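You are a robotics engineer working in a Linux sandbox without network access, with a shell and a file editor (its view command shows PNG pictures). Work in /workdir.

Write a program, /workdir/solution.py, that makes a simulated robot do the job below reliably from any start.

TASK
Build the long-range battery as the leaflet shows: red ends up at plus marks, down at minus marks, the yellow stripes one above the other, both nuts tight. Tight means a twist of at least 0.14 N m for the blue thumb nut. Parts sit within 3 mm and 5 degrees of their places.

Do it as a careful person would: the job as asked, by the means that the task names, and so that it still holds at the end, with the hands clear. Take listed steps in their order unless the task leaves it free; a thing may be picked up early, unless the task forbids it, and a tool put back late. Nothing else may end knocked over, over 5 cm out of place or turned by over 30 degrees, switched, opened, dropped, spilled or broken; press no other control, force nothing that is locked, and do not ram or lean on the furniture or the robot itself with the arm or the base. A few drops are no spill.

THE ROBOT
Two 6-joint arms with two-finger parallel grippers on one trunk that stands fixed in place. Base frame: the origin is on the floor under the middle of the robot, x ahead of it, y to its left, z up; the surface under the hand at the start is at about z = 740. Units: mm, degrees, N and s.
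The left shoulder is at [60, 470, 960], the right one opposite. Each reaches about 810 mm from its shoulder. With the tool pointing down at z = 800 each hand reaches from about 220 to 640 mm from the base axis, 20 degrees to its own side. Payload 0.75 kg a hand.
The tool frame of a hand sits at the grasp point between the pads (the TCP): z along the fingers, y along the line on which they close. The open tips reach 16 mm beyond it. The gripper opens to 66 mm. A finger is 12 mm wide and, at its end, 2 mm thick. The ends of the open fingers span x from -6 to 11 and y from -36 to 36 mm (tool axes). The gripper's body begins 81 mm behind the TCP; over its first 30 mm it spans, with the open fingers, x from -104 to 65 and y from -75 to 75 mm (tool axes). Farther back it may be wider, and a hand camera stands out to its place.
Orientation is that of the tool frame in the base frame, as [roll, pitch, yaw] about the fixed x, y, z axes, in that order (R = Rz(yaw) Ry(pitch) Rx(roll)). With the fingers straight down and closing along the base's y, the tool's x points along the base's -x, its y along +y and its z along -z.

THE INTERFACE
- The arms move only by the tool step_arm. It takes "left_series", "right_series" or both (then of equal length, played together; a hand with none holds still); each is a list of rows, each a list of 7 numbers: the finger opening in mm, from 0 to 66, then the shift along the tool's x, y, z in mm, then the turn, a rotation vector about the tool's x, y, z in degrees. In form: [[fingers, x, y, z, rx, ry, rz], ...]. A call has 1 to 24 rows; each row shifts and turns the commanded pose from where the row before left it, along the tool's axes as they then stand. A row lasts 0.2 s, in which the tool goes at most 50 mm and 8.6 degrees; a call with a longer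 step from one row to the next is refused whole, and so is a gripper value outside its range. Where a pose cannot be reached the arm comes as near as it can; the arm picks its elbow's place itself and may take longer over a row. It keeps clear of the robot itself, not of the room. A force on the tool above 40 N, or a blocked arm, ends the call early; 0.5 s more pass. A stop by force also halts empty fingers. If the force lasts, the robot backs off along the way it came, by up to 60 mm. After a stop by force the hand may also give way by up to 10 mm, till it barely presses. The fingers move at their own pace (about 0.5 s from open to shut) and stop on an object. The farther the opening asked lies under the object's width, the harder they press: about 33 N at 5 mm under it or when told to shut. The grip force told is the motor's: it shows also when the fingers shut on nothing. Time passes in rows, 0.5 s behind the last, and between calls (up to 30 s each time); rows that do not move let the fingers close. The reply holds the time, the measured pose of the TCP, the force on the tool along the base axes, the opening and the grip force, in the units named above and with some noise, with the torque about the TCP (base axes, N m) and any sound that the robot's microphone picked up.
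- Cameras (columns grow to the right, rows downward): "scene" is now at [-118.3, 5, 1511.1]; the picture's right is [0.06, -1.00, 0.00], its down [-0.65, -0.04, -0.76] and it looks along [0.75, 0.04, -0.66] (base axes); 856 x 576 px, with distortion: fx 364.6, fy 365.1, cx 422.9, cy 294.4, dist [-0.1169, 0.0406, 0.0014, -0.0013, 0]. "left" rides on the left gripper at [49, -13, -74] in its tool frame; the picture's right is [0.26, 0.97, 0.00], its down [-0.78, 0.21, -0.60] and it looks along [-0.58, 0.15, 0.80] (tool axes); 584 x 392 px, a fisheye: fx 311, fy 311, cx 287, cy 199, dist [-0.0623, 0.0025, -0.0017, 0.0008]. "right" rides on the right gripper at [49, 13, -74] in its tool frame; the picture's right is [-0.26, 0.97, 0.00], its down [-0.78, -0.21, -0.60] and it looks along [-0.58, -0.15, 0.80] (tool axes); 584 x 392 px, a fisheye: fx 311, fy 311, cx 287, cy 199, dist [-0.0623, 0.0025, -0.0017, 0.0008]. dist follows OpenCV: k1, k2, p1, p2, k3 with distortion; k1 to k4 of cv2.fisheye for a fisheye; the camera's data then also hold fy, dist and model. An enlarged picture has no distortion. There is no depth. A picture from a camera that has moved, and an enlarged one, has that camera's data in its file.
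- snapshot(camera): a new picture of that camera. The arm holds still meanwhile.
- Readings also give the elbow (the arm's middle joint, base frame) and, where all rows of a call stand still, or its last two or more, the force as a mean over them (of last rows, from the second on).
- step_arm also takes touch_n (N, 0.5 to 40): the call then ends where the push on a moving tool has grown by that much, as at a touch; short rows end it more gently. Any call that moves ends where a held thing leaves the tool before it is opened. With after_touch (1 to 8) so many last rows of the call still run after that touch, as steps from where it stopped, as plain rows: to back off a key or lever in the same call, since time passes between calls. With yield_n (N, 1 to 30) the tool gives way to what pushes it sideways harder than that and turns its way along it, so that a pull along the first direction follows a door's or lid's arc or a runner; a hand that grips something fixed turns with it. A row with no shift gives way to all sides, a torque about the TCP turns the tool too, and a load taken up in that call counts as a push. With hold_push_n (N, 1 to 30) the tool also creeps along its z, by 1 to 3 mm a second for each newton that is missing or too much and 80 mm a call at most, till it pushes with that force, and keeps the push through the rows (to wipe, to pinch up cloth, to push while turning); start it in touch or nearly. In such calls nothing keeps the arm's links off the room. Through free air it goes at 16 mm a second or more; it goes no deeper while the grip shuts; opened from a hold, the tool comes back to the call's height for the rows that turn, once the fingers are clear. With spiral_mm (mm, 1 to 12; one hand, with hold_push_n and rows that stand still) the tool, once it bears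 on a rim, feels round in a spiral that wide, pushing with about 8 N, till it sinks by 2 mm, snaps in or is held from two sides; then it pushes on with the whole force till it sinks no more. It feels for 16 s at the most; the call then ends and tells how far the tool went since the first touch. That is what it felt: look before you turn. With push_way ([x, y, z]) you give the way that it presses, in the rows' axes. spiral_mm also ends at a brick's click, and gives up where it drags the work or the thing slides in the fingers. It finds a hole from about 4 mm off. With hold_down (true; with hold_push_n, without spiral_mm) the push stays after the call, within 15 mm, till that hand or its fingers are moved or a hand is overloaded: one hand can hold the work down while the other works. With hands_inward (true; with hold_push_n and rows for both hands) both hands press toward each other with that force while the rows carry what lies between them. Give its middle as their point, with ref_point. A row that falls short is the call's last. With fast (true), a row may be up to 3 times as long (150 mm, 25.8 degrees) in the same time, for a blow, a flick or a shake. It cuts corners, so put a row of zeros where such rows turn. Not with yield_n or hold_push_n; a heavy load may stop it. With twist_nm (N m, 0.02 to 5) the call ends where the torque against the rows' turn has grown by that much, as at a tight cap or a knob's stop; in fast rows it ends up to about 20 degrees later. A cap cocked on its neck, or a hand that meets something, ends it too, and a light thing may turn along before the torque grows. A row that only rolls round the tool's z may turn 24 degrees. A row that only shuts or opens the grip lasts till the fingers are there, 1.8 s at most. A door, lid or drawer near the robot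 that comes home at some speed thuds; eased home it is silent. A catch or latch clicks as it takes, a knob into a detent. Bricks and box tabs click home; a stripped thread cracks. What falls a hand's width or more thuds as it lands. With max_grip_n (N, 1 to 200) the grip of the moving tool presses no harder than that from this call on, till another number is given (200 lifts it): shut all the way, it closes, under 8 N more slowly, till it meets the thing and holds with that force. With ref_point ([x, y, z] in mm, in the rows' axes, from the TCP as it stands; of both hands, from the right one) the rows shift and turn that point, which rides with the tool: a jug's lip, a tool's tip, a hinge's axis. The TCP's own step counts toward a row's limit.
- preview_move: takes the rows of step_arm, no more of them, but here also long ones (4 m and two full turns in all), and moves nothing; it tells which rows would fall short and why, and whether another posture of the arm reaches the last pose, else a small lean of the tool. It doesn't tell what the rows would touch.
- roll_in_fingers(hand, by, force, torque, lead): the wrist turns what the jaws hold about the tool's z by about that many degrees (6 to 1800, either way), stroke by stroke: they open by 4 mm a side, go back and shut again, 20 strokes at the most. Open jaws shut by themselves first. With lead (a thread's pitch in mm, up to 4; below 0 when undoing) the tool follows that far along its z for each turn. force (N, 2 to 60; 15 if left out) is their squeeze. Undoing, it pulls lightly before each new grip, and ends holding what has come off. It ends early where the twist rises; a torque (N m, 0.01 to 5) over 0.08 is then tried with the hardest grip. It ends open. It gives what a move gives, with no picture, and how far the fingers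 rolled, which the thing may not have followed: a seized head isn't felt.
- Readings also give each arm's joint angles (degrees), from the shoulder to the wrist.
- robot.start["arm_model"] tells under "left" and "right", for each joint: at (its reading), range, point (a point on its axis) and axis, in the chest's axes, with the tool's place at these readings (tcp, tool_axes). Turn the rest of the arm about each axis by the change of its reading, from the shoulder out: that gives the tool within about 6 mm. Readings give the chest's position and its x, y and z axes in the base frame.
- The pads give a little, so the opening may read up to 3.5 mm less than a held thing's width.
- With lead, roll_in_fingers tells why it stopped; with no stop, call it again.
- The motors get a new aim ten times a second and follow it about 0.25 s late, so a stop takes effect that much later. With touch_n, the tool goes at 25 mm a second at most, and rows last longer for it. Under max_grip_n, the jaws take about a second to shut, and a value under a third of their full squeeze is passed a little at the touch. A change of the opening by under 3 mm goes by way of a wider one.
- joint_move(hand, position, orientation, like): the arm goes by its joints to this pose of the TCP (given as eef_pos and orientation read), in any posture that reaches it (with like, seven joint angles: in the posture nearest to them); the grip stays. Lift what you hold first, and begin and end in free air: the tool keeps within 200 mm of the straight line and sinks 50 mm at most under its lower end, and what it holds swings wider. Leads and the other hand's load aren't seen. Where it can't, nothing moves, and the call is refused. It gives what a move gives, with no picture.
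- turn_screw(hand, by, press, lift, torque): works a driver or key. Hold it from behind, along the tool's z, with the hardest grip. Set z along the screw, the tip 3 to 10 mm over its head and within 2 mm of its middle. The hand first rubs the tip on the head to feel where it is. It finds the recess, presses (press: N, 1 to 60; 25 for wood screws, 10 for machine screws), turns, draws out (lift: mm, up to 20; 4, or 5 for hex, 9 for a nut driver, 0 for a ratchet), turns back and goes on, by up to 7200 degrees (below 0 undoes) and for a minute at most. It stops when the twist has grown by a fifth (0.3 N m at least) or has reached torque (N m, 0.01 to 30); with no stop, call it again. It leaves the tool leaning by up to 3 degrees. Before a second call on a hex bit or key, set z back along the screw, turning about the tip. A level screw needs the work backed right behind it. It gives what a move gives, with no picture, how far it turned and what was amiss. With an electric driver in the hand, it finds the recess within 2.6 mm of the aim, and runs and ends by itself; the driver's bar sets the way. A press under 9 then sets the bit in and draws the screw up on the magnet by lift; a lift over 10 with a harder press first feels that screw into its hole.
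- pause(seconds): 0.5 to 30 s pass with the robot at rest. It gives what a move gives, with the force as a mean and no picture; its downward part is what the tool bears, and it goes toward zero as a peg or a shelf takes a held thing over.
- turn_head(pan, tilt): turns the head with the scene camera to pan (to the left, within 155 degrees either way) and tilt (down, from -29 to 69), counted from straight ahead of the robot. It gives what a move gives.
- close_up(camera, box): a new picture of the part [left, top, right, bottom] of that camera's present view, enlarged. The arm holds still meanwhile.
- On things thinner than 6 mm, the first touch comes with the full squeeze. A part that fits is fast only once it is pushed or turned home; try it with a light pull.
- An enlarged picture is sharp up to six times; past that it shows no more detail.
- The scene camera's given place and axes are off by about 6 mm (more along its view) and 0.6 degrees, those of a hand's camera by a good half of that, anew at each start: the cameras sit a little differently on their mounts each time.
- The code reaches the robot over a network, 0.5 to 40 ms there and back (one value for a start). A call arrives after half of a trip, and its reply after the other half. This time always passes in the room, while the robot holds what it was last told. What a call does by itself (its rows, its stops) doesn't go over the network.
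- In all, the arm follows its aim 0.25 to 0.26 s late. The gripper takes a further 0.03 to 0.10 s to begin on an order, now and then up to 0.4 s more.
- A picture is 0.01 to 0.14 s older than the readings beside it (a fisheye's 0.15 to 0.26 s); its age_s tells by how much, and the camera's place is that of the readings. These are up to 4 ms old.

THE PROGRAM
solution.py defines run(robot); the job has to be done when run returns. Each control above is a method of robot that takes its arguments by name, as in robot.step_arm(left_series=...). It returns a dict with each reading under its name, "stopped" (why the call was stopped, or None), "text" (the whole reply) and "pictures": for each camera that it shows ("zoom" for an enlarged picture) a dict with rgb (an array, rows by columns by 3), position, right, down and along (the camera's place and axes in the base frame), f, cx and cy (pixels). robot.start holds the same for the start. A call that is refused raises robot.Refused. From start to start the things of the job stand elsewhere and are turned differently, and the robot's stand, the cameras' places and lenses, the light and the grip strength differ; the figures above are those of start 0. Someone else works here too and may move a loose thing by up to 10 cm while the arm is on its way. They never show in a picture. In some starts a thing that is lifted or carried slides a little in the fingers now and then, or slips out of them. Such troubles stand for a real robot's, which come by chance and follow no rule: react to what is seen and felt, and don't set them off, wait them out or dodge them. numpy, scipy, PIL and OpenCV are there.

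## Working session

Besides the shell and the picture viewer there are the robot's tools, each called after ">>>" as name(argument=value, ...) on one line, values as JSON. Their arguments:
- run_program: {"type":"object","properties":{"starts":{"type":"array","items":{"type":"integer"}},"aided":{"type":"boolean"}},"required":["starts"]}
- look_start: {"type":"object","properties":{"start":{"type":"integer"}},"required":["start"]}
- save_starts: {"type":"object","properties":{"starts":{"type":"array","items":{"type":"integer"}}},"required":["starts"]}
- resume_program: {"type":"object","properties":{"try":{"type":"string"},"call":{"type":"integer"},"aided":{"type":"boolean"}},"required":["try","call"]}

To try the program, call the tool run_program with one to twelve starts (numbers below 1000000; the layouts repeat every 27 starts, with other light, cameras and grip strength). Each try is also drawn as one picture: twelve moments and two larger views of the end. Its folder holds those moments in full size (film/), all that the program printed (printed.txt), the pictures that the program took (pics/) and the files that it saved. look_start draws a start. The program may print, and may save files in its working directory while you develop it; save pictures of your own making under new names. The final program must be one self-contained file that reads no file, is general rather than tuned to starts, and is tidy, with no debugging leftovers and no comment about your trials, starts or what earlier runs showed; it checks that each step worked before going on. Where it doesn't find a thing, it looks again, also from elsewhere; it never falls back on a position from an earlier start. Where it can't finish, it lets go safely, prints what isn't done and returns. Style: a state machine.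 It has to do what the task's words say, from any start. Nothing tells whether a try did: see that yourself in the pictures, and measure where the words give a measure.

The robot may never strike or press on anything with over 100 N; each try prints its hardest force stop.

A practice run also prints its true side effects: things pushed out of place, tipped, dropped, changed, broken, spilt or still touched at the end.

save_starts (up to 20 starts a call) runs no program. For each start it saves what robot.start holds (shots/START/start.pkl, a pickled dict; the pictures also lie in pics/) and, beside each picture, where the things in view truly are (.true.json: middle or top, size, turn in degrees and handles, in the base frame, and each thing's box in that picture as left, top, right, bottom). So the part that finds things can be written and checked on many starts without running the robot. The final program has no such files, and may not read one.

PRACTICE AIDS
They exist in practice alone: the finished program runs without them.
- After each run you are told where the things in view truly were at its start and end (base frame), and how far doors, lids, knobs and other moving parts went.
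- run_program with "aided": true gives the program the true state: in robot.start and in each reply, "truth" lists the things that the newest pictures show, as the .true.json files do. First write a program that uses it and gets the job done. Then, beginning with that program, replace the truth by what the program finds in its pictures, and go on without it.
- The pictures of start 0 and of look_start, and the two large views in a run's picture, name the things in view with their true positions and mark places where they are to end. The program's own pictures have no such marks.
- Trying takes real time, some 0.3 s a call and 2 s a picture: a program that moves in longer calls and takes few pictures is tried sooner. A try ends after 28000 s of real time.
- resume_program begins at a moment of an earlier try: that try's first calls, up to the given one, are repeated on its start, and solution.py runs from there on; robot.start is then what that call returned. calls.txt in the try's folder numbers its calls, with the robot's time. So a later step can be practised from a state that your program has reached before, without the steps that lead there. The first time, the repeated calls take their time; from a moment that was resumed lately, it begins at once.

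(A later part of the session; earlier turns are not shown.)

View /tmp/m.png

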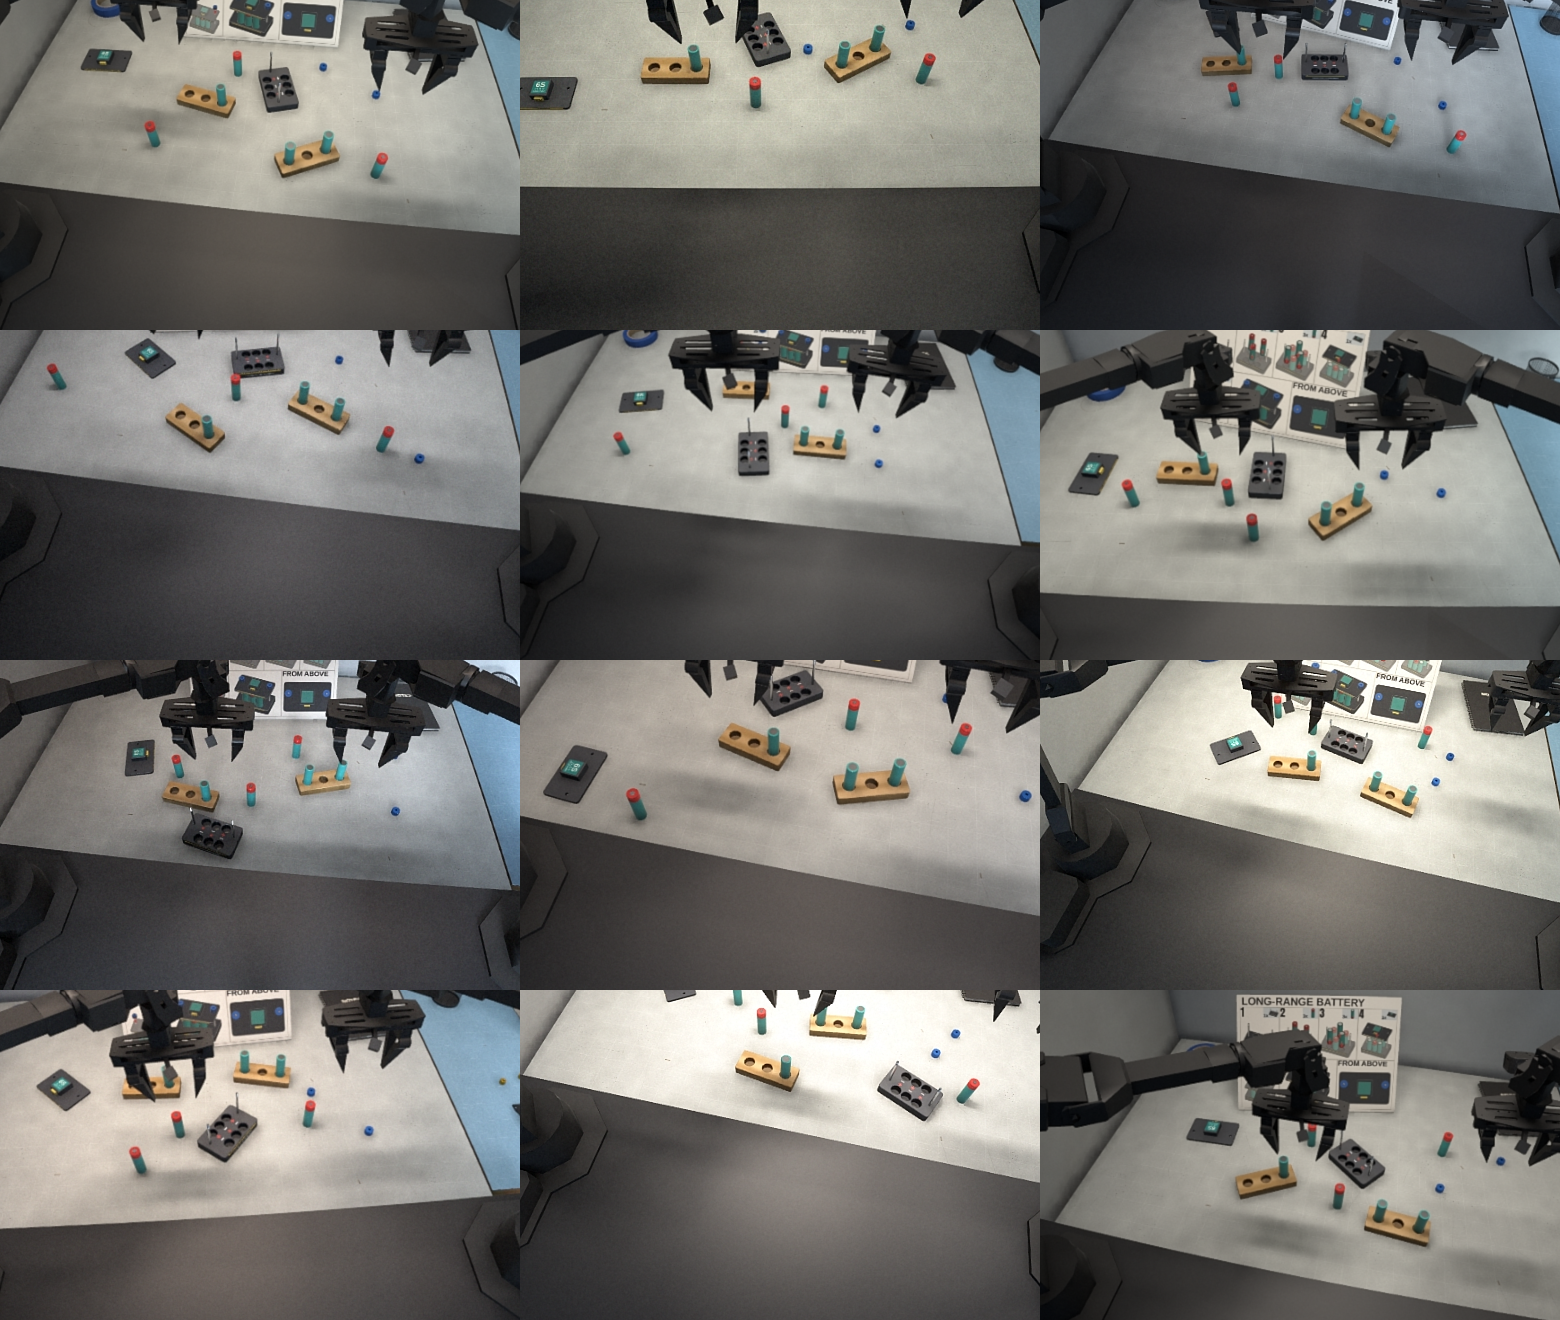

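View /tmp/m2.png

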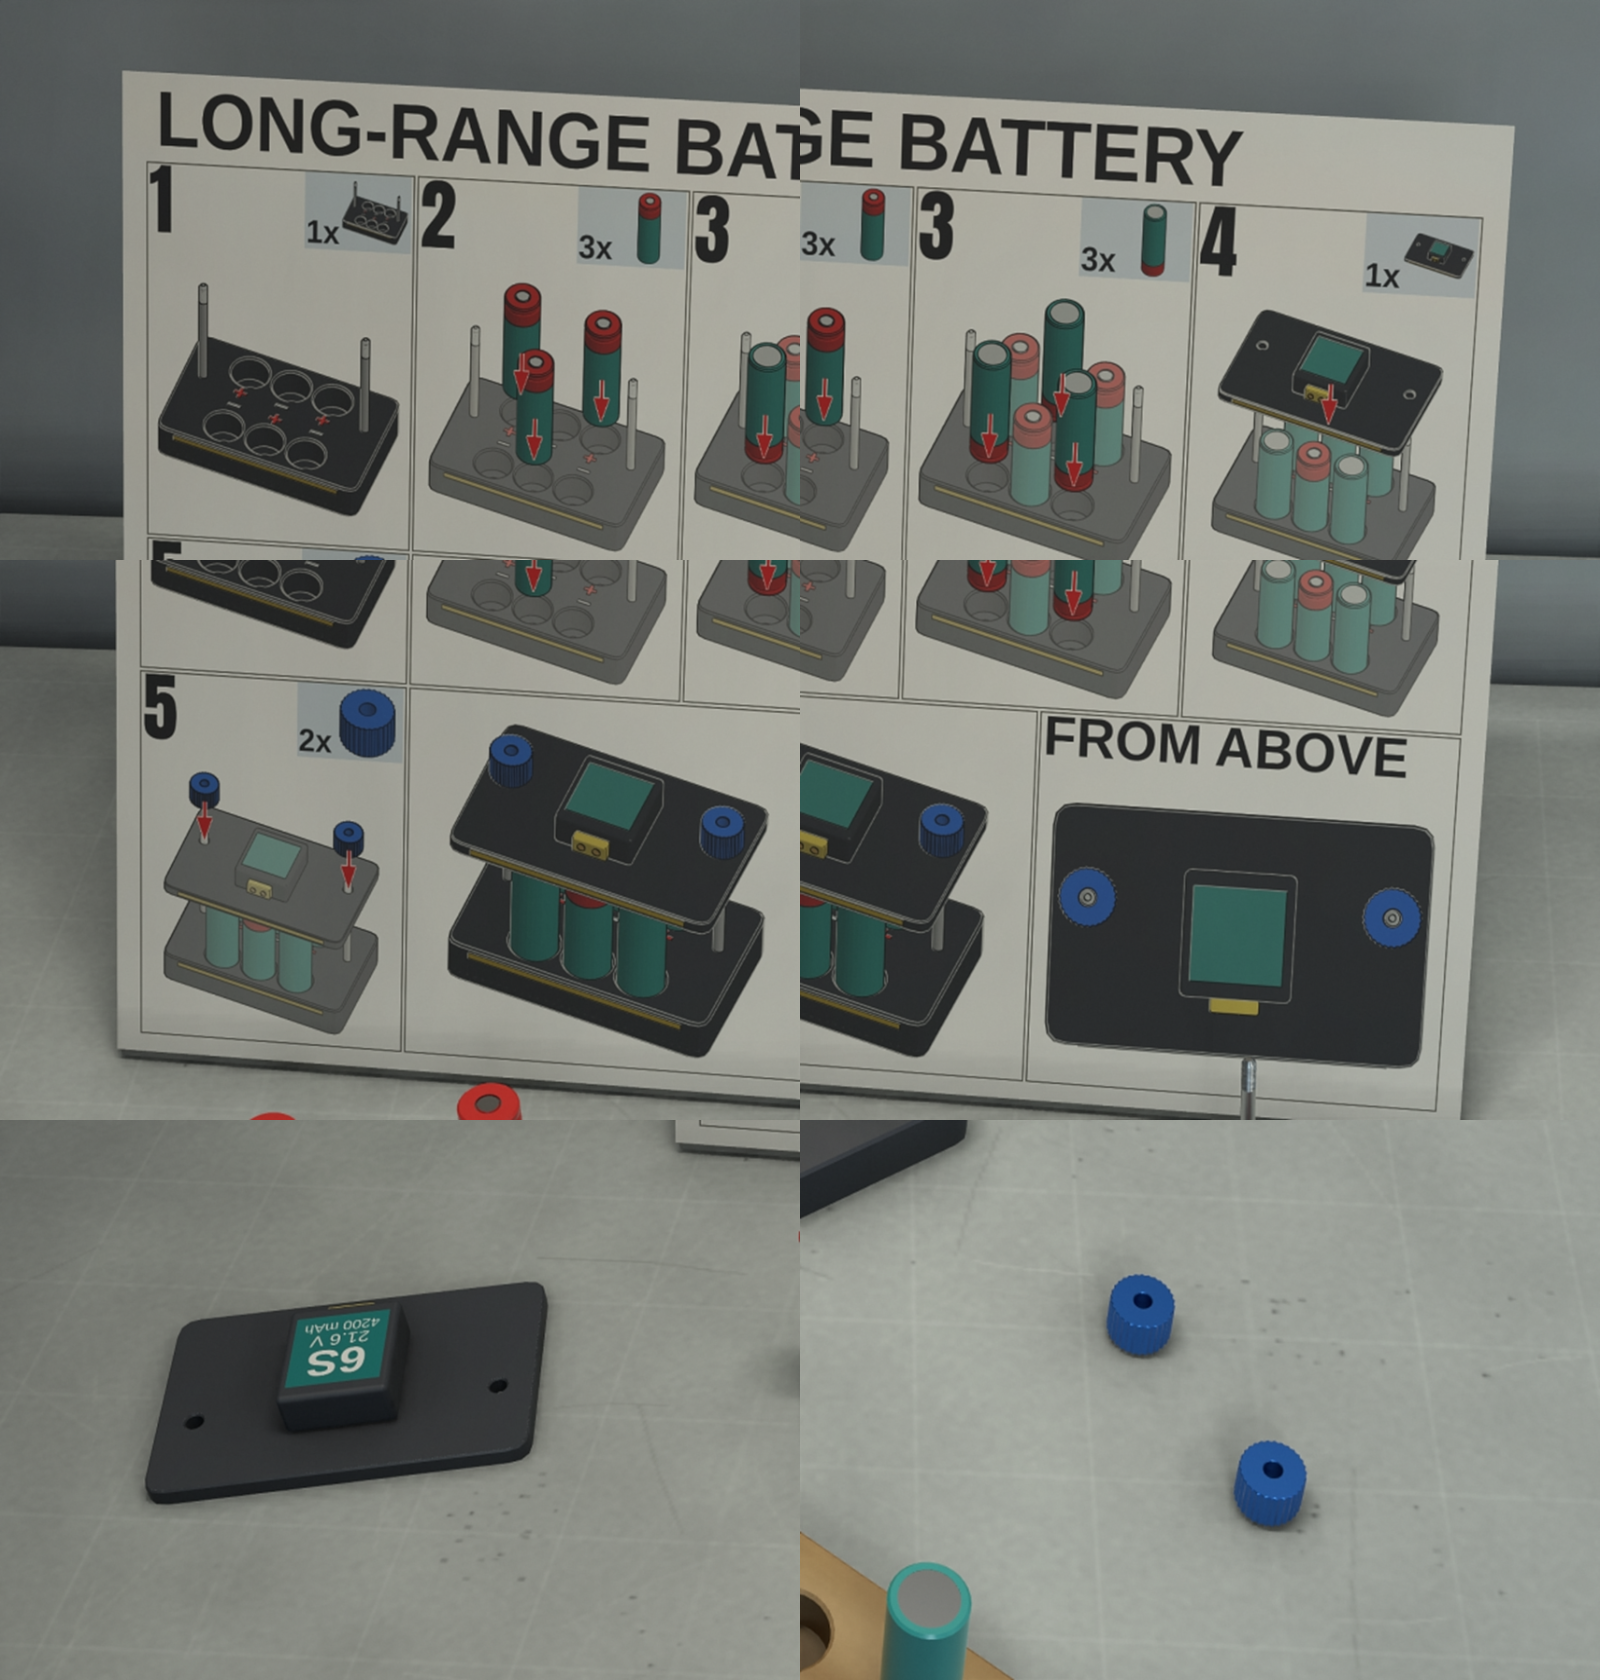

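```bash
cd /workdir; cat > dev.py <<'EOF'
import numpy as np, pickle, time, json
from scipy.spatial.transform import Rotation as Rot
def rpy(o): return Rot.from_euler('xyz', o, degrees=True).as_matrix()
def torpy(R): return Rot.from_matrix(R).as_euler('xyz', degrees=True)
class Log:
    def __init__(s, robot):
        s.r=robot; s.n=0; s.log=[]; s.last=robot.start
        s.Refused=robot.Refused; s.start=robot.start
    def __getattr__(s, name):
        f=getattr(s.r,name)
        def g(**kw):
            t0=time.time()
            r=f(**kw); s.n+=1
            d={k:v for k,v in r.items() if k!='pictures'}
            d['pics']=list(r.get('pictures',{}).keys())
            s.log.append((s.n,name,kw,d,time.time()-t0))
            if 'left_eef_pos' in r: s.last=r
            pickle.dump(s.log,open('log.pkl','wb'))
            return r
        return g
def show(r,h,tag=''):
    print(tag, r.get('t'), r[h+'_eef_pos'], r[h+'_orientation'], 'F',r[h+'_wrist_force'], 'M',r[h+'_moment'], 'g',r[h+'_grip_width'], r[h+'_finger_force'], r['stopped'])
EOF
cat > solution.py <<'EOF'
import sys; sys.path.insert(0,'/workdir')
from dev import *
def run(robot):
    R=Log(robot)
    h='left'
    r=R.joint_move(hand='right', position=[300,-450,1000], orientation=[180,0,180]); show(r,'right')
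    r=R.joint_move(hand=h, position=[396,113,900], orientation=[180,0,180]); show(r,h)
    r=R.step_arm(left_series=[[66,0,0,0,0,0,0]]); print(r['text'], list(r['pictures']), r.keys())
    r=R.step_arm(left_series=[[66,0,0,0,0,0,0]]); show(r,h)
    r=R.snapshot(camera=h); print(r.keys())
    r=R.close_up(camera=h, box=[150,20,450,220]); print(r['text'], {k:v for k,v in r['pictures']['zoom'].items() if k!='rgb'})
    r=R.preview_move(left_series=[[66,-200,-100,100,0,0,0]]); print(r)
    for ax in (1,2,3):
        for sgn in (1,1,1,1,1,1,-1,-1,-1,-1,-1,-1):
            row=[66,0,0,0,0,0,0]; row[ax]=sgn*1.0
            r=R.step_arm(left_series=[row]); show(r,h,f'{ax} {sgn}')
    for (p,o) in [([396,113,860],[180,0,180]),([396,113,860],[180,0,90]),([396,113,860],[180,0,10]),([396,113,860],[180,0,-100]),([544,457,820],[180,0,180]),([544,457,820],[180,0,90]),([544,457,820],[180,0,-90]),([369,440,850],[180,0,180])]:
        r=R.joint_move(hand=h, position=p, orientation=o); show(r,h)
        r=R.pause(seconds=0.5); show(r,h)
        r=R.snapshot(camera=h)
        r=R.close_up(camera=h, box=[130,0,490,240])
    print([ (l[1],round(l[4],2)) for l in R.log])
EOF
```

```text
(no output)
```

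>>> run_program(starts=[5], aided=true)

```text
start 5: the program ran to its end; ended at 58 s after 75 calls; force stops 0; side effects: none; picture: runs/003_start5/film.png
truly, at the start (base frame, mm): cell holder middle [396.0, 113.0, 784.0], turned 9.0 degrees; teal cell middle [502.0, 45.0, 775.0], turned 144.0 degrees; teal cell middle [435.0, -93.0, 780.0], turned -90.0 degrees; teal cell middle [369.0, 440.0, 775.0], turned 26.0 degrees; teal cell middle [435.0, -9.0, 780.0], turned -90.0 degrees; teal cell middle [587.0, -51.0, 775.0], turned 170.0 degrees; teal cell middle [616.0, 123.0, 780.0], turned -87.0 degrees; contact lid middle [544.0, 457.0, 751.0], turned -78.0 degrees; blue thumb nut middle [402.0, -199.0, 747.0], turned 153.0 degrees; blue thumb nut middle [514.0, -199.0, 747.0], turned 101.0 degrees; cell rack middle [435.0, -51.0, 750.0], turned -90.0 degrees
truly, at the end (base frame, mm): cell holder middle [396.0, 113.0, 784.0], turned 9.0 degrees; teal cell middle [502.0, 45.0, 775.0], turned 144.0 degrees; teal cell middle [435.0, -93.0, 780.0], turned -90.0 degrees; teal cell middle [369.0, 440.0, 775.0], turned 26.0 degrees; teal cell middle [435.0, -9.0, 780.0], turned -90.0 degrees; teal cell middle [587.0, -51.0, 775.0], turned 170.0 degrees; teal cell middle [616.0, 123.0, 780.0], turned -87.0 degrees; contact lid middle [544.0, 457.0, 751.0], turned -78.0 degrees; blue thumb nut middle [402.0, -199.0, 747.0], turned 153.0 degrees; blue thumb nut middle [514.0, -199.0, 747.0], turned 101.0 degrees; flight stack plate middle [403.0, -698.0, 751.0], turned -87.0 degrees; cell rack middle [613.0, 165.0, 750.0], turned -87.0 degrees; blue motor arm middle [405.0, -781.0, 760.0], turned 4.0 degrees
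6, -0.6] M [-0.01, -0.01, -0.04] g 65.9 0.1 None
 44.2 [393.3, 117.0, 850.3] [178.9, 1.0, -100.3] F [-1.4, 0.8, 0.2] M [-0.03, 0.02, -0.04] g 65.9 0.0 None
 46.6 [541.8, 454.8, 815.5] [179.8, -0.7, -179.8] F [0.7, -1.2, 2.6] M [-0.03, 0.08, 0.06] g 65.9 0.0 None
 47.6 [541.7, 454.9, 815.2] [179.8, -0.7, -179.9] F [0.9, -0.5, 2.1] M [-0.03, 0.08, 0.08] g 65.9 0.1 None
 49.6 [539.8, 454.7, 813.2] [-178.9, 0.0, 89.9] F [-2.9, -1.4, 1.6] M [0.02, -0.05, -0.02] g 65.9 0.0 None
 50.7 [539.8, 454.7, 813.1] [-178.9, 0.0, 89.9] F [-2.2, -0.2, 1.7] M [0.03, -0.02, 0.08] g 65.9 0.0 None
 53.8 [540.2, 455.2, 812.8] [179.0, 0.1, -90.7] F [0.7, -0.3, 1.2] M [-0.03, 0.02, -0.05] g 65.9 0.2 None
 54.8 [540.3, 455.2, 812.7] [179.0, 0.1, -90.6] F [0.2, 0.0, 0.8] M [0.0, 0.01, -0.03] g 65.9 0.1 None
 56.8 [367.0, 442.8, 843.3] [179.8, -1.2, -179.3] F [3.5, 0.8, -1.3] M [0.0, 0.07, 0.03] g 65.9 0.1 None
 57.8 [366.9, 442.6, 843.8] [179.8, -1.1, -179.4] F [4.7, -0.5, -1.5] M [-0.02, -0.03, 0.05] g 65.9 0.1 None
[('joint_move', 1.46), ('joint_move', 1.12), ('step_arm', 0.6), ('step_arm', 0.63), ('snapshot', 1.54), ('close_up', 1.32), ('preview_move', 0.21), ('step_arm', 0.6), ('step_arm', 1.21), ('step_arm', 0.6), ('step_arm', 0.69), ('step_arm', 0.56), ('step_arm', 0.54), ('step_arm', 0.61), ('step_arm', 0.56), ('step_arm', 1.39), ('step_arm', 0.66), ('step_arm', 0.59), ('step_arm', 0.72), ('step_arm', 0.64), ('step_arm', 0.7), ('step_arm', 0.61), ('step_arm', 1.39), ('step_arm', 0.66), ('step_arm', 0.63), ('step_arm', 0.57), ('step_arm', 0.68), ('step_arm', 0.71), ('step_arm', 0.58), ('step_arm', 1.45), ('step_arm', 0.57), ('step_arm', 0.62), ('step_arm', 0.63), ('step_arm', 0.65), ('step_arm', 0.64), ('step_arm', 0.69), ('step_arm', 1.47), ('step_arm', 0.65), ('step_arm', 0.68), ('step_arm',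 0.63), ('step_arm', 0.64), ('step_arm', 0.6), ('step_arm', 0.65), ('joint_move', 1.48), ('pause', 0.77), ('snapshot', 1.45), ('close_up', 1.24), ('joint_move', 1.64), ('pause', 0.79), ('snapshot', 2.06), ('close_up', 1.14), ('joint_move', 1.54), ('pause', 1.58), ('snapshot', 2.8), ('close_up', 1.13), ('joint_move', 3.24), ('pause', 1.48), ('snapshot', 1.25), ('close_up', 1.11), ('joint_move', 1.91), ('pause', 0.84), ('snapshot', 1.35), ('close_up', 1.08), ('joint_move', 1.57), ('pause', 1.41), ('snapshot', 1.29), ('close_up', 1.14), ('joint_move', 2.44), ('pause', 0.77), ('snapshot', 1.88), ('close_up', 1.04), ('joint_move', 1.75), ('pause', 0.9), ('snapshot', 1.32), ('close_up', 1.07)]
```

```bash
cd /workdir; cut -c1-900 runs/003_start5/printed.txt | head -80; ls runs/003_start5 runs/003_start5/pics | tr '\n' ' '
cat > mont.py <<'EOF'
import sys,cv2,numpy as np,os
def mont(files,out='/tmp/m.png',cols=3,w=520):
    ims=[]
    for f in files:
        im=cv2.imread(f) if isinstance(f,str) else f
        h=int(w*0.672); s=min(w/im.shape[1],h/im.shape[0])
        im=cv2.resize(im,None,fx=s,fy=s,interpolation=cv2.INTER_AREA)
        c=np.zeros((h,w,3),np.uint8); c[:im.shape[0],:im.shape[1]]=im[:h,:w]
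        if isinstance(f,str): cv2.putText(c,os.path.basename(f)[:-4],(3,14),0,0.5,(0,255,255),1)
        ims.append(c)
    while len(ims)%cols: ims.append(np.zeros_like(ims[0]))
    cv2.imwrite(out,np.vstack([np.hstack(ims[i:i+cols]) for i in range(0,len(ims),cols)]))
if __name__=='__main__':
    mont(sys.argv[3:],cols=int(sys.argv[1]),w=int(sys.argv[2]))
EOF
python3 mont.py 4 400 $(ls runs/003_start5/pics/*.png | grep -v 000_ | tail -16)
```

```text
 1.7 [300.1, -449.3, 996.7] [-179.9, -1.0, -179.9] F [3.7, 1.7, 1.8] M [-0.06, 0.04, -0.06] g 65.9 0.1 None
 2.9 [394.0, 114.0, 896.0] [179.3, -0.5, -179.9] F [0.5, -1.1, 2.5] M [0.01, 0.08, 0.05] g 65.9 0.0 None
t: 3.6
left_eef_pos: [394.1, 113.9, 895.6]
left_orientation: [179.3, -0.5, -179.9]
left_wrist_force: [0.7, -0.7, 2.3]
left_mean force: [0.52, -1.13, 2.06]
left_moment: [0.08, 0.08, 0.1]
left_grip_width: 65.9
left_finger_force: 0.1
left_joint angles: [46.8, 30.9, 0.0, 76.8, -0.1, 73.1, 46.9]
left_elbow: [199.9, 320.0, 1187.0]
right_eef_pos: [299.6, -449.4, 996.3]
right_orientation: [-179.9, -1.0, -179.9]
right_wrist_force: [3.8, 1.2, 2.0]
right_mean force: [3.64, 1.31, 0.95]
right_moment: [-0.05, 0.06, -0.02]
right_grip_width: 65.9
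right_finger_force: 0.2
right_joint angles: [4.9, -20.4, 0.0, 123.1, 0.0, 78.3, 4.8]
right_elbow: [11.9, -473.8, 1262.1]
left joints allow a turn about the tool's z of: [220.0, -120.0]
chest position: [-0.0, -0.1, 960.0]
chest axes: [[1.0, 0.0, 0.0], [0.0, 1.0, 0.0], [0.0, 0.0, 1.0]]
head pan, tilt: [6.8, 54.3] [] dict_keys(['stopped', 'text', 't', 'left_eef_pos', 'left_orientation', 'left_wrist_force', 'left_mean force', 'left_moment', 'left_grip_width', 'left_finger_force', 'left_joint angles', 'left_elbow', 'right_eef_pos', 'right_orientation', 'right_wrist_force', 'right_mean force', 'right_moment', 'right_grip_width', 'right_finger_force', 'right_joint angles', 'right_elbow', "left joints allow a turn about the tool's z of", 'chest position', 'chest axes', 'head pan, tilt', 'truth', 'pictures'])
 4.4 [394.0, 114.0, 895.4] [179.3, -0.5, -179.9] F [1.2, -0.2, 1.8] M [0.08, 0.07, 0.06] g 65.9 0.1 None
dict_keys(['stopped', 'text', 'taken', 'truth', 'pictures'])
1.47 times; it has an f, cx and cy of its own {'position': array([346.3, 101.1, 970.5]), 'right': array([-0.2569,  0.9663,  0.0144]), 'down': array([0.7807, 0.1987, 0.5925]), 'along': array([ 0.5697,  0.1635, -0.8054]), 'f': 457.8, 'cx': 259.4, 'cy': 452.5, 'age_s': 0.205}
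{'stopped': None, 'text': 'left hand would fall short: row 1 (row 1: joint 2 at its end (1 is at the shoulder); short by 120.0 mm and 0.0 degrees; no clear posture reaches the last pose from here)', 'left hand would fall short': 'row 1 (row 1: joint 2 at its end (1 is at the shoulder); short by 120.0 mm and 0.0 degrees; no clear posture reaches the last pose from here)', 'truth': [{'name': 'cell holder', 'centre': [396.0, 113.0, 784.0], 'size': [122.0, 76.0, 87.0], 'yaw': 9.0, 'tilt': 0, 'foot_top_z': [740.0, 827.0]}, {'name': 'teal cell', 'centre': [502.0, 45.0, 775.0], 'size': [21.0, 21.0, 70.0], 'yaw': 144.0, 'tilt': 0, 'foot_top_z': [740.0, 810.0]}, {'name': 'teal cell', 'centre': [435.0, -93.0, 780.0], 'size': [21.0, 21.0, 70.0], 'yaw': -90.0, 'tilt': 180, 'foot_top_z': [745.0, 815.0]}, {'name': 'teal cell', 'centre': [369.0, 440.0, 775.0], 'size': [21.0, 21.0, 70.0], 'yaw': 26.0, '
1 1 5.3 [393.9, 114.1, 895.2] [179.3, -0.5, -179.9] F [-1.0, -0.1, 2.3] M [0.02, 0.02, 0.04] g 65.9 0.1 None
1 1 6.0 [393.8, 114.3, 894.9] [179.3, -0.5, -179.9] F [1.2, -1.6, 2.0] M [0.03, 0.06, 0.03] g 65.9 0.1 None
1 1 6.8 [393.5, 115.0, 893.1] [179.2, -0.6, -179.9] F [2.6, -1.4, 2.5] M [0.06, 0.01, -0.01] g 65.9 0.0 None
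1 1 7.5 [392.2, 116.4, 891.0] [179.0, -0.8, -179.9] F [1.8, -3.0, 1.3] M [0.06, 0.06, -0.04] g 65.9 0.1 None
1 1 8.2 [392.1, 116.4, 890.9] [179.0, -0.8, -179.9] F [3.7, -2.7, 0.8] M [0.05, 0.05, -0.05] g 65.9 0.0 None
1 1 9.0 [390.9, 117.2, 889.4] [178.8, -0.9, -179.9] F [4.3, -2.7, 0.4] M [0.03, 0.01, -0.05] g 65.9 0.0 None
1 -1 9.7 [390.5, 116.9, 889.4] [178.8, -0.9, -179.9] F [1.3, -1.3, 0.3] M [0.01, -0.02, -0.02] g 65.9 0.0 None
1 -1 10.5 [390.5, 116.9, 889.4] [178.8, -0.9, -179.9] F [0.8, 0.6, -0.6] M [-0.07, -0.06, -0.03] g 65.9 0.1 None
1 -1 11.2 [390.0, 117.2, 889.5] [178.7, -1.1, -179.9] F [-3.2, 3.3, -0.3] M [-0.05, -0.06, -0.03] g 65.9 0.1 None
1 -1 12.0 [390.1, 117.1, 889.6] [178.7, -1.0, -179.9] F [-2.3, 3.5, -0.6] M [0.0, 0.02, 0.01] g 65.9 0.1 None
1 -1 12.7 [390.7, 116.6, 890.2] [178.8, -1.0, -179.9] F [-4.5, 5.3, -0.3] M [-0.03, -0.02, 0.04] g 65.9 0.1 None
1 -1 13.5 [391.5, 115.5, 891.4] [178.8, -0.9, -179.9] F [-5.1, 5.6, -0.2] M [-0.07, -0.04, 0.06] g 65.9 0.1 None
2 1 14.2 [391.6, 115.5, 891.4] [178.9, -0.9, 180.0] F [-1.9, 3.0, 1.3] M [0.01, -0.01, 0.03] g 65.9 0.1 None
2 1 14.9 [391.6, 115.5, 891.4] [178.9, -0.9, 179.9] F [-1.0, 0.2, 1.3] M [0.06, 0.01, 0.09] g 65.9 0.2 None
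2 1 15.7 [391.9, 115.7, 891.4] [178.9, -0.9, 179.8] F [-0.3, -0.2, 1.2] M [0.06, 0.06, 0.05] g 65.9 0.0 None
2 1 16.4 [391.7, 115.8, 890.8] [178.9, -0.9, 179.8] F [2.9, -2.9, 0.9] M [0.07, 0.0, 0.07] g 65.9 0.0 None
2 1 17.2 [391.7, 117.4, 889.5] [178.8, -1.0, 179.8] F [4.1, -4.3, 0.9] M [0.06, 0.05, 0.04] g 65.9 0.0 None
2 1 17.9 [391.6, 117.5, 889.3] [178.8, -1.0, 179.8] F [3.3, -3.6, 0.2] M [0.05, 0.08, 0.04] g 65.9 0.1 None
2 -1 18.7 [392.3, 118.0, 888.9] [178.8, -1.0, 179.8] F [3.0, -4.6, -0.4] M [0.08, 0.03, 0.05] g 65.9 0.0 None
2 -1 19.4 [392.3, 118.1, 888.9] [178.8, -1.0, 179.8] F [1.6, -0.8, -0.2] M [-0.07, -0.02, 0.01] g 65.9 0.1 None
2 -1 20.2 [392.1, 118.3, 889.0] [178.7, -1.1, 179.8] F [-0.5, 1.6, -0.8] M [-0.07, -0.05, -0.02] g 65.9 0.0 None
2 -1 20.9 [391.7, 118.8, 888.9] [178.6, -1.2, 179.8] F [-3.5, 4.3, -1.6] M [-0.07, -0.03, -0.02] g 65.9 0.1 None
2 -1 21.7 [392.6, 118.1, 890.2] [178.7, -1.0, 179.8] F [-4.6, 4.4, -0.7] M [-0.07, -0.06, -0.08] g 65.9 0.1 None
2 -1 22.4 [393.2, 117.3, 891.6] [178.8, -0.9, 179.8] F [-5.0, 4.3, 0.2] M [-0.03, -0.06, -0.08] g 65.9 0.0 None
3 1 23.1 [393.7, 116.7, 890.7] [178.8, -1.0, 179.8] F [-5.1, 6.5, -0.8] M [-0.05, -0.04, -0.04] g 65.9 0.0 None
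3 1 23.9 [393.8, 116.6, 890.7] [178.9, -0.9, 179.8] F [-2.7, 3.6, 0.7] M [0.03, 0.05, -0.07] g 65.9 0.0 None
3 1 24.6 [394.1, 116.2, 890.7] [179.0, -0.8, 179.8] F [-1.3, 3.4, 0.6] M [0.03, 0.02, -0.07] g 65.9 0.1 None
3 1 25.4 [394.9, 115.3, 890.9] [179.2, -0.6, 179.8] F [0.0, 0.4, 1.6] M [0.05, 0.06, -0.06] g 65.9 0.1 None
3 1 26.1 [395.2, 115.0, 890.7] [179.3, -0.5, 179.8] F [-0.5, 0.9, 2.1] M [0.07, 0.03, -0.01] g 65.9 0.1 None
3 1 26.9 [395.1, 114.9, 889.5] [179.3, -0.5, 179.8] F [0.2, -1.3, 1.0] M [0.07, 0.08, 0.0] g 65.9 0.2 None
3 -1 27.6 [395.0, 115.0, 889.3] [179.3, -0.5, 179.8] F [1.4, -0.7, 2.0] M [0.08, 0.03, -0.04] g 65.9 0.0 None
3 -1 28.4 [394.8, 115.2, 889.2] [179.3, -0.5, 179.8] F [-0.2, -0.2, 1.5] M [-0.06, -0.06, -0.07] g 65.9 0.1 None
3 -1 29.1 [394.1, 116.0, 889.3] [179.1, -0.7, 179.8] F [-2.5, 3.6, 0.0] M [-0.08, -0.06, -0.08] g 65.9 0.1 None
3 -1 29.9 [394.1, 116.0, 889.3] [179.0, -0.7, 179.8] F [-1.0, -0.1, -0.3] M [-0.06, -0.04, -0.05] g 65.9 0.1 None
3 -1 30.6 [393.5, 116.6, 889.2] [178.9, -0.9, 179.8] F [-1.5, 3.7, -0.5] M [-0.14, -0.05, 0.0] g 65.9 0.1 None
3 -1 31.3 [393.1, 116.9, 889.2] [178.8, -1.0, 179.8] F [-2.0, 2.9, -0.5] M [-0.03, -0.05, -0.03] g 65.9 0.1 None
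 32.2 [395.5, 114.6, 856.4] [179.4, -0.5, 179.8] F [1.0, -0.8, 2.7] M [0.03, 0.03, -0.04] g 65.9 0.0 None
 33.2 [395.6, 114.6, 856.0] [179.4, -0.4, 179.8] F [0.9, -0.6, 2.0] M [0.05, 0.02, -0.05] g 65.9 0.0 None
 35.2 [393.9, 116.5, 851.8] [-179.1, -1.1, 90.2] F [-1.5, 1.1, 0.5] M [0.07, 0.01, 0.04] g 65.9 0.1 None
 36.2 [394.3, 116.0, 851.8] [-179.3, -1.0, 90.2] F [0.5, -0.7, 0.5] M [0.1, -0.01, 0.0] g 65.9 0.1 None
 38.1 [395.0, 115.8, 851.6] [-179.0, 0.3, 10.6] F [2.1, -2.6, 1.3] M [0.05, 0.02, 0.04] g 65.9 0.1 None
 39.1 [394.8, 115.8, 851.5] [-179.0, 0.4, 10.3] F [1.5, -1.3, 0.7] M [-0.02, -0.02, 0.0] g 65.9 0.1 None
 43.2 [393.3, 117.0, 850.3] [178.9, 1.0, -100.3] F [-0.7, 0.6, -0.6] M [-0.01, -0.01, -0.04] g 65.9 0.1 None
 44.2 [393.3, 117.0, 850.3] [178.9, 1.0, -100.3] F [-1.4, 0.8, 0.2] M [-0.03, 0.02, -0.04] g 65.9 0.0 None
 46.6 [541.8, 454.8, 815.5] [179.8, -0.7, -179.8] F [0.7, -1.2, 2.6] M [-0.03, 0.08, 0.06] g 65.9 0.0 None
 47.6 [541.7, 454.9, 815.2] [179.8, -0.7, -179.9] F [0.9, -0.5, 2.1] M [-0.03, 0.08, 0.08] g 65.9 0.1 None
 49.6 [539.8, 454.7, 813.2] [-178.9, 0.0, 89.9] F [-2.9, -1.4, 1.6] M [0.02, -0.05, -0.02] g 65.9 0.0 None
 50.7 [539.8, 454.7, 813.1] [-178.9, 0.0, 89.9] F [-2.2, -0.2, 1.7] M [0.03, -0.02, 0.08] g 65.9 0.0 None
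 53.8 [540.2, 455.2, 812.8] [179.0, 0.1, -90.7] F [0.7, -0.3, 1.2] M [-0.03, 0.02, -0.05] g 65.9 0.2 None
 54.8 [540.3, 455.2, 812.7] [179.0, 0.1, -90.6] F [0.2, 0.0, 0.8] M [0.0, 0.01, -0.03] g 65.9 0.1 None
 56.8 [367.0, 442.8, 843.3] [179.8, -1.2, -179.3] F [3.5, 0.8, -1.3] M [0.0, 0.07, 0.03] g 65.9 0.1 None
runs/003_start5: calls.txt film film.png log.pkl pics printed.txt solution.py  runs/003_start5/pics: 000_left.json 000_left.png 000_right.json 000_right.png 000_scene.json 000_scene.png 005_left.json 005_left.png 006_zoom.json 006_zoom.png 052_left.json 052_left.png 053_zoom.json 053_zoom.png 056_left.json 056_left.png 057_zoom.json 057_zoom.png 061_left.json 061_left.png 062_zoom.json 062_zoom.png 066_left.json 066_left.png 067_zoom.json 067_zoom.png 070_left.json 070_left.png 071_zoom.json 071_zoom.png 075_left.json 075_left.png 076_zoom.json 076_zoom.png 080_left.json 080_left.png 081_zoom.json 081_zoom.png 084_left.json 084_left.png 085_zoom.json 085_zoom.png 
```

View /tmp/m.png

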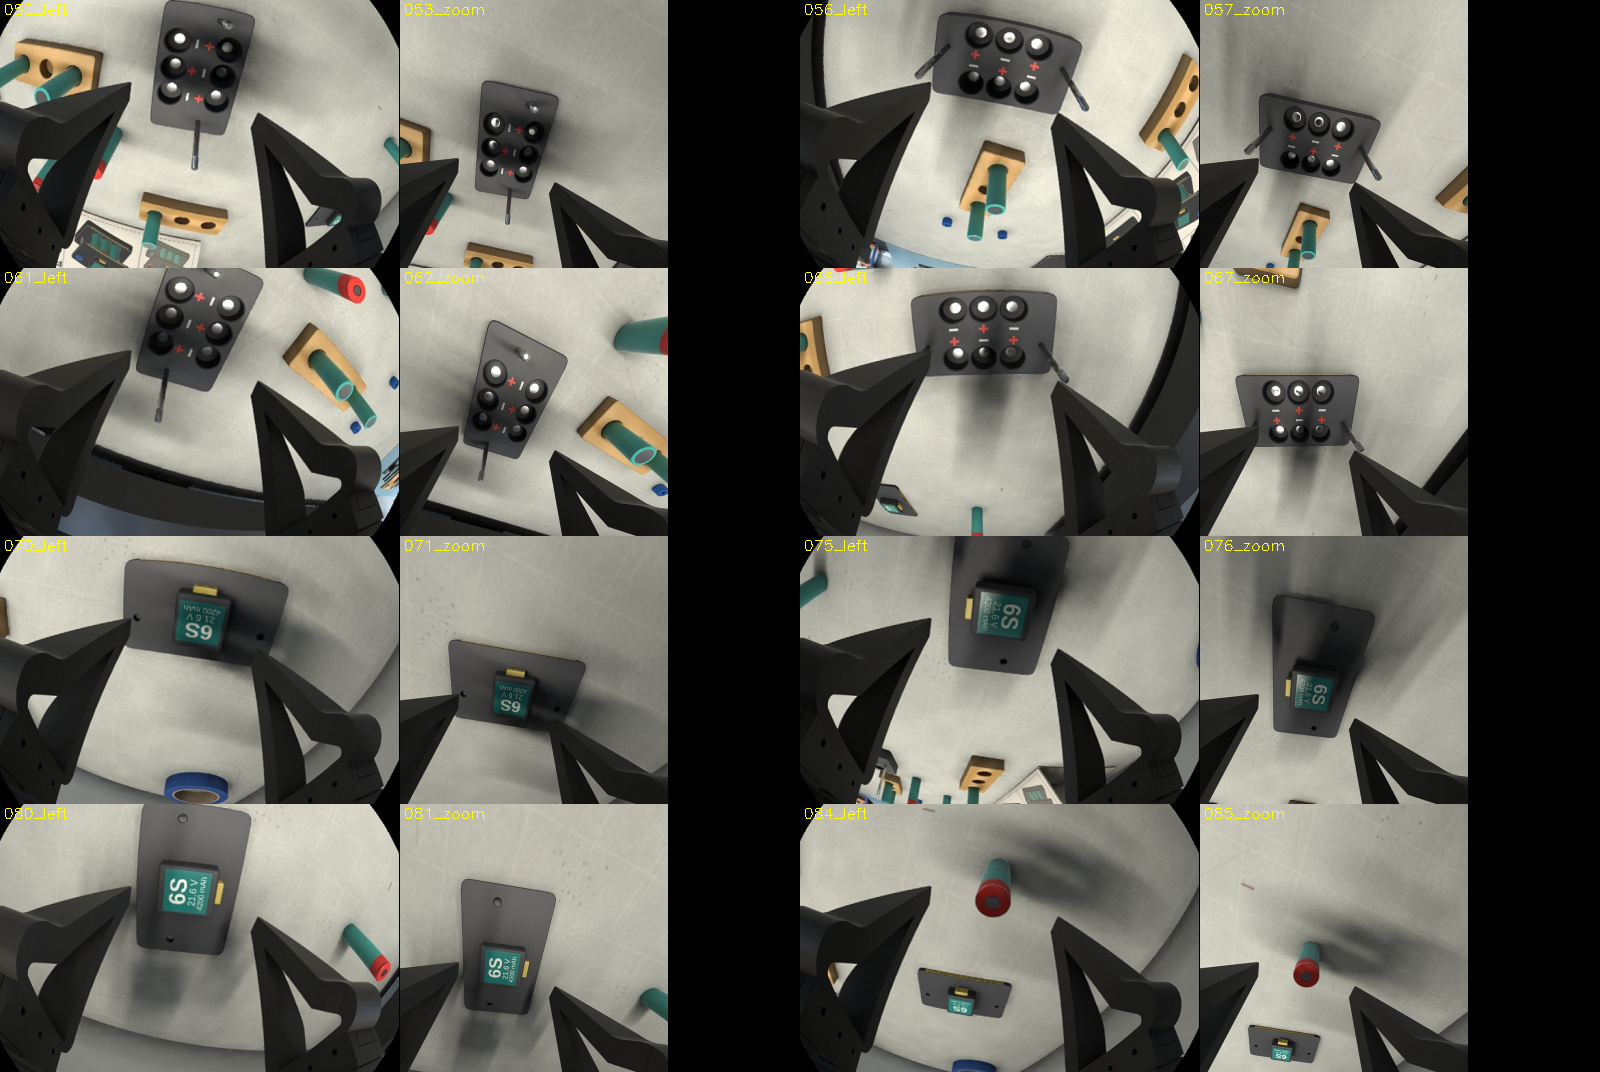

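View /workdir/runs/003_start5/pics/067_zoom.png

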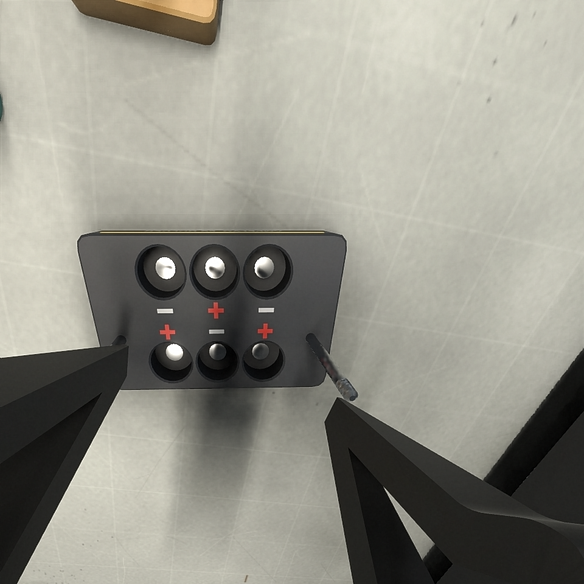

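```bash
cd /workdir; cat runs/003_start5/pics/06[67]*.json; echo; cat runs/003_start5/pics/005*.json;  echo; cat runs/003_start5/pics/006*.json; python3 -c "
import pickle,cv2
for s in range(14):
    d=pickle.load(open(f'shots/{s}/start.pkl','rb'))
    p=d['pictures']
    print(s,p['scene']['position'],p['scene']['f'],p['scene']['rgb'].shape,p['scene']['dist'][:2],p['left']['f'],p['left']['cx'],p['left']['rgb'].shape,p['right']['f'],d['head pan, tilt'],d['chest position'],d['left_eef_pos'],d['right_eef_pos'])
print(cv2.imread('runs/003_start5/pics/006_zoom.png').shape,cv2.imread('runs/003_start5/pics/067_zoom.png').shape)
"; cat runs/003_start5/calls.txt | head -12
```

```text
{"position": [398.6, 65.8, 923.8], "right": [-0.9968, -0.0787, 0.0137], "down": [-0.0536, 0.7865, 0.6153], "along": [-0.0593, 0.6126, -0.7882], "f": 311.0, "cx": 287.0, "cy": 199.0, "fy": 311.0, "dist": [-0.0623, 0.0025, -0.0017, 0.0008], "model": "fisheye", "age_s": 0.235}{"position": [398.6, 65.8, 923.8], "right": [-0.9968, -0.0787, 0.0137], "down": [-0.0536, 0.7865, 0.6153], "along": [-0.0593, 0.6126, -0.7882], "f": 333.8, "cx": 236.5, "cy": 435.1, "age_s": 0.208}
{"position": [346.3, 101.1, 970.5], "right": [-0.2569, 0.9663, 0.0144], "down": [0.7807, 0.1988, 0.5925], "along": [0.5697, 0.1635, -0.8054], "f": 311.0, "cx": 287.0, "cy": 199.0, "fy": 311.0, "dist": [-0.0623, 0.0025, -0.0017, 0.0008], "model": "fisheye", "age_s": 0.222}
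{"position": [346.3, 101.1, 970.5], "right": [-0.2569, 0.9663, 0.0144], "down": [0.7807, 0.1987, 0.5925], "along": [0.5697, 0.1635, -0.8054], "f": 457.8, "cx": 259.4, "cy": 452.5, "age_s": 0.205}0 [-118.3    5.  1511.1] 364.6 (576, 856, 3) [-0.1169  0.0406] 311.0 287.0 (392, 584, 3) 311.0 [3.2, 41.0] [0.1, -0.1, 960.2] [324.9, 141.3, 1038.5] [329.4, -127.0, 1040.2]
1 [-127.3    8.3 1491.7] 418.9 (576, 856, 3) [-0.1169  0.0406] 311.0 287.0 (392, 584, 3) 311.0 [5.9, 52.5] [-0.1, -0.1, 960.0] [432.1, 254.0, 996.2] [314.8, -160.9, 1043.6]
2 [-1.3360e+02 -6.0000e-01  1.4885e+03] 479.4 (576, 856, 3) [-0.1169  0.0406] 311.0 287.0 (392, 584, 3) 311.0 [-0.5, 56.8] [-0.1, 0.1, 960.2] [278.5, 80.4, 1060.9] [294.3, -197.1, 1091.3]
3 [-133.6   11.8 1489.6] 372.9 (576, 856, 3) [-0.1169  0.0406] 311.0 287.0 (392, 584, 3) 311.0 [9.1, 56.0] [0.0, 0.1, 960.2] [260.5, 127.8, 1093.6] [321.7, -146.4, 1061.2]
4 [-135.3    9.8 1487.4] 419.5 (576, 856, 3) [-0.1169  0.0406] 311.0 287.0 (392, 584, 3) 311.0 [7.8, 57.7] [-0.1, 0.1, 959.8] [307.0, 177.5, 1096.9] [372.9, -185.8, 1012.8]
5 [-131.3    9.1 1491.8] 365.4 (576, 856, 3) [-0.1169  0.0406] 311.0 287.0 (392, 584, 3) 311.0 [6.8, 54.3] [-0.0, -0.1, 960.0] [265.9, 116.2, 1076.6] [327.2, -133.8, 1031.1]
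6 [-123.     2.6 1502.4] 439.0 (576, 856, 3) [-0.1169  0.0406] 311.0 287.0 (392, 584, 3) 311.0 [1.8, 46.7] [-0.1, 0.1, 959.9] [390.6, 147.0, 975.4] [331.3, -121.0, 1010.7]
7 [-128.8    8.4 1494.7] 376.2 (576, 856, 3) [-0.1169  0.0406] 311.0 287.0 (392, 584, 3) 311.0 [6.1, 52.1] [0.1, -0.1, 960.1] [325.3, 138.3, 1000.3] [326.6, -133.4, 1015.2]
8 [-132.8   16.1 1491.4] 501.4 (576, 856, 3) [-0.1169  0.0406] 311.0 287.0 (392, 584, 3) 311.0 [12.2, 54.6] [-0.1, -0.0, 959.9] [374.4, 184.0, 975.5] [320.6, -149.7, 1058.3]
9 [-134.3   18.7 1490.4] 366.9 (576, 856, 3) [-0.1169  0.0406] 311.0 287.0 (392, 584, 3) 311.0 [14.5, 55.3] [-0.1, 0.0, 960.0] [323.8, 143.4, 1018.4] [436.0, -270.1, 1004.4]
10 [-128.8   -5.5 1494.4] 430.7 (576, 856, 3) [-0.1169  0.0406] 311.0 287.0 (392, 584, 3) 311.0 [-4.1, 52.3] [-0.2, 0.1, 960.0] [341.2, 91.8, 974.8] [354.6, -221.0, 1003.2]
11 [-141.2   15.6 1482.7] 402.9 (576, 856, 3) [-0.1169  0.0406] 311.0 287.0 (392, 584, 3) 311.0 [13.3, 61.6] [0.0, 0.1, 959.9] [342.8, 82.4, 974.2] [328.6, -258.7, 1055.1]
12 [-123.    18.1 1505.7] 408.8 (576, 856, 3) [-0.1169  0.0406] 311.0 287.0 (392, 584, 3) 311.0 [12.1, 44.5] [0.1, 0.0, 959.9] [336.5, 108.1, 974.8] [349.6, -227.5, 1019.2]
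13 [-128.    12.2 1496.6] 471.6 (576, 856, 3) [-0.1169  0.0406] 311.0 287.0 (392, 584, 3) 311.0 [8.8, 50.8] [0.1, 0.1, 959.9] [331.5, 123.3, 1025.2] [372.3, -189.1, 1024.8]
(584, 584, 3) (584, 584, 3)
1 1.7 s joint_move
2 2.9 s joint_move
3 3.6 s step_arm
4 4.4 s step_arm
5 4.4 s snapshot
6 4.5 s close_up
7 4.5 s preview_move
8 5.3 s step_arm
9 6.0 s step_arm
10 6.8 s step_arm
11 7.5 s step_arm
12 8.2 s step_arm
```

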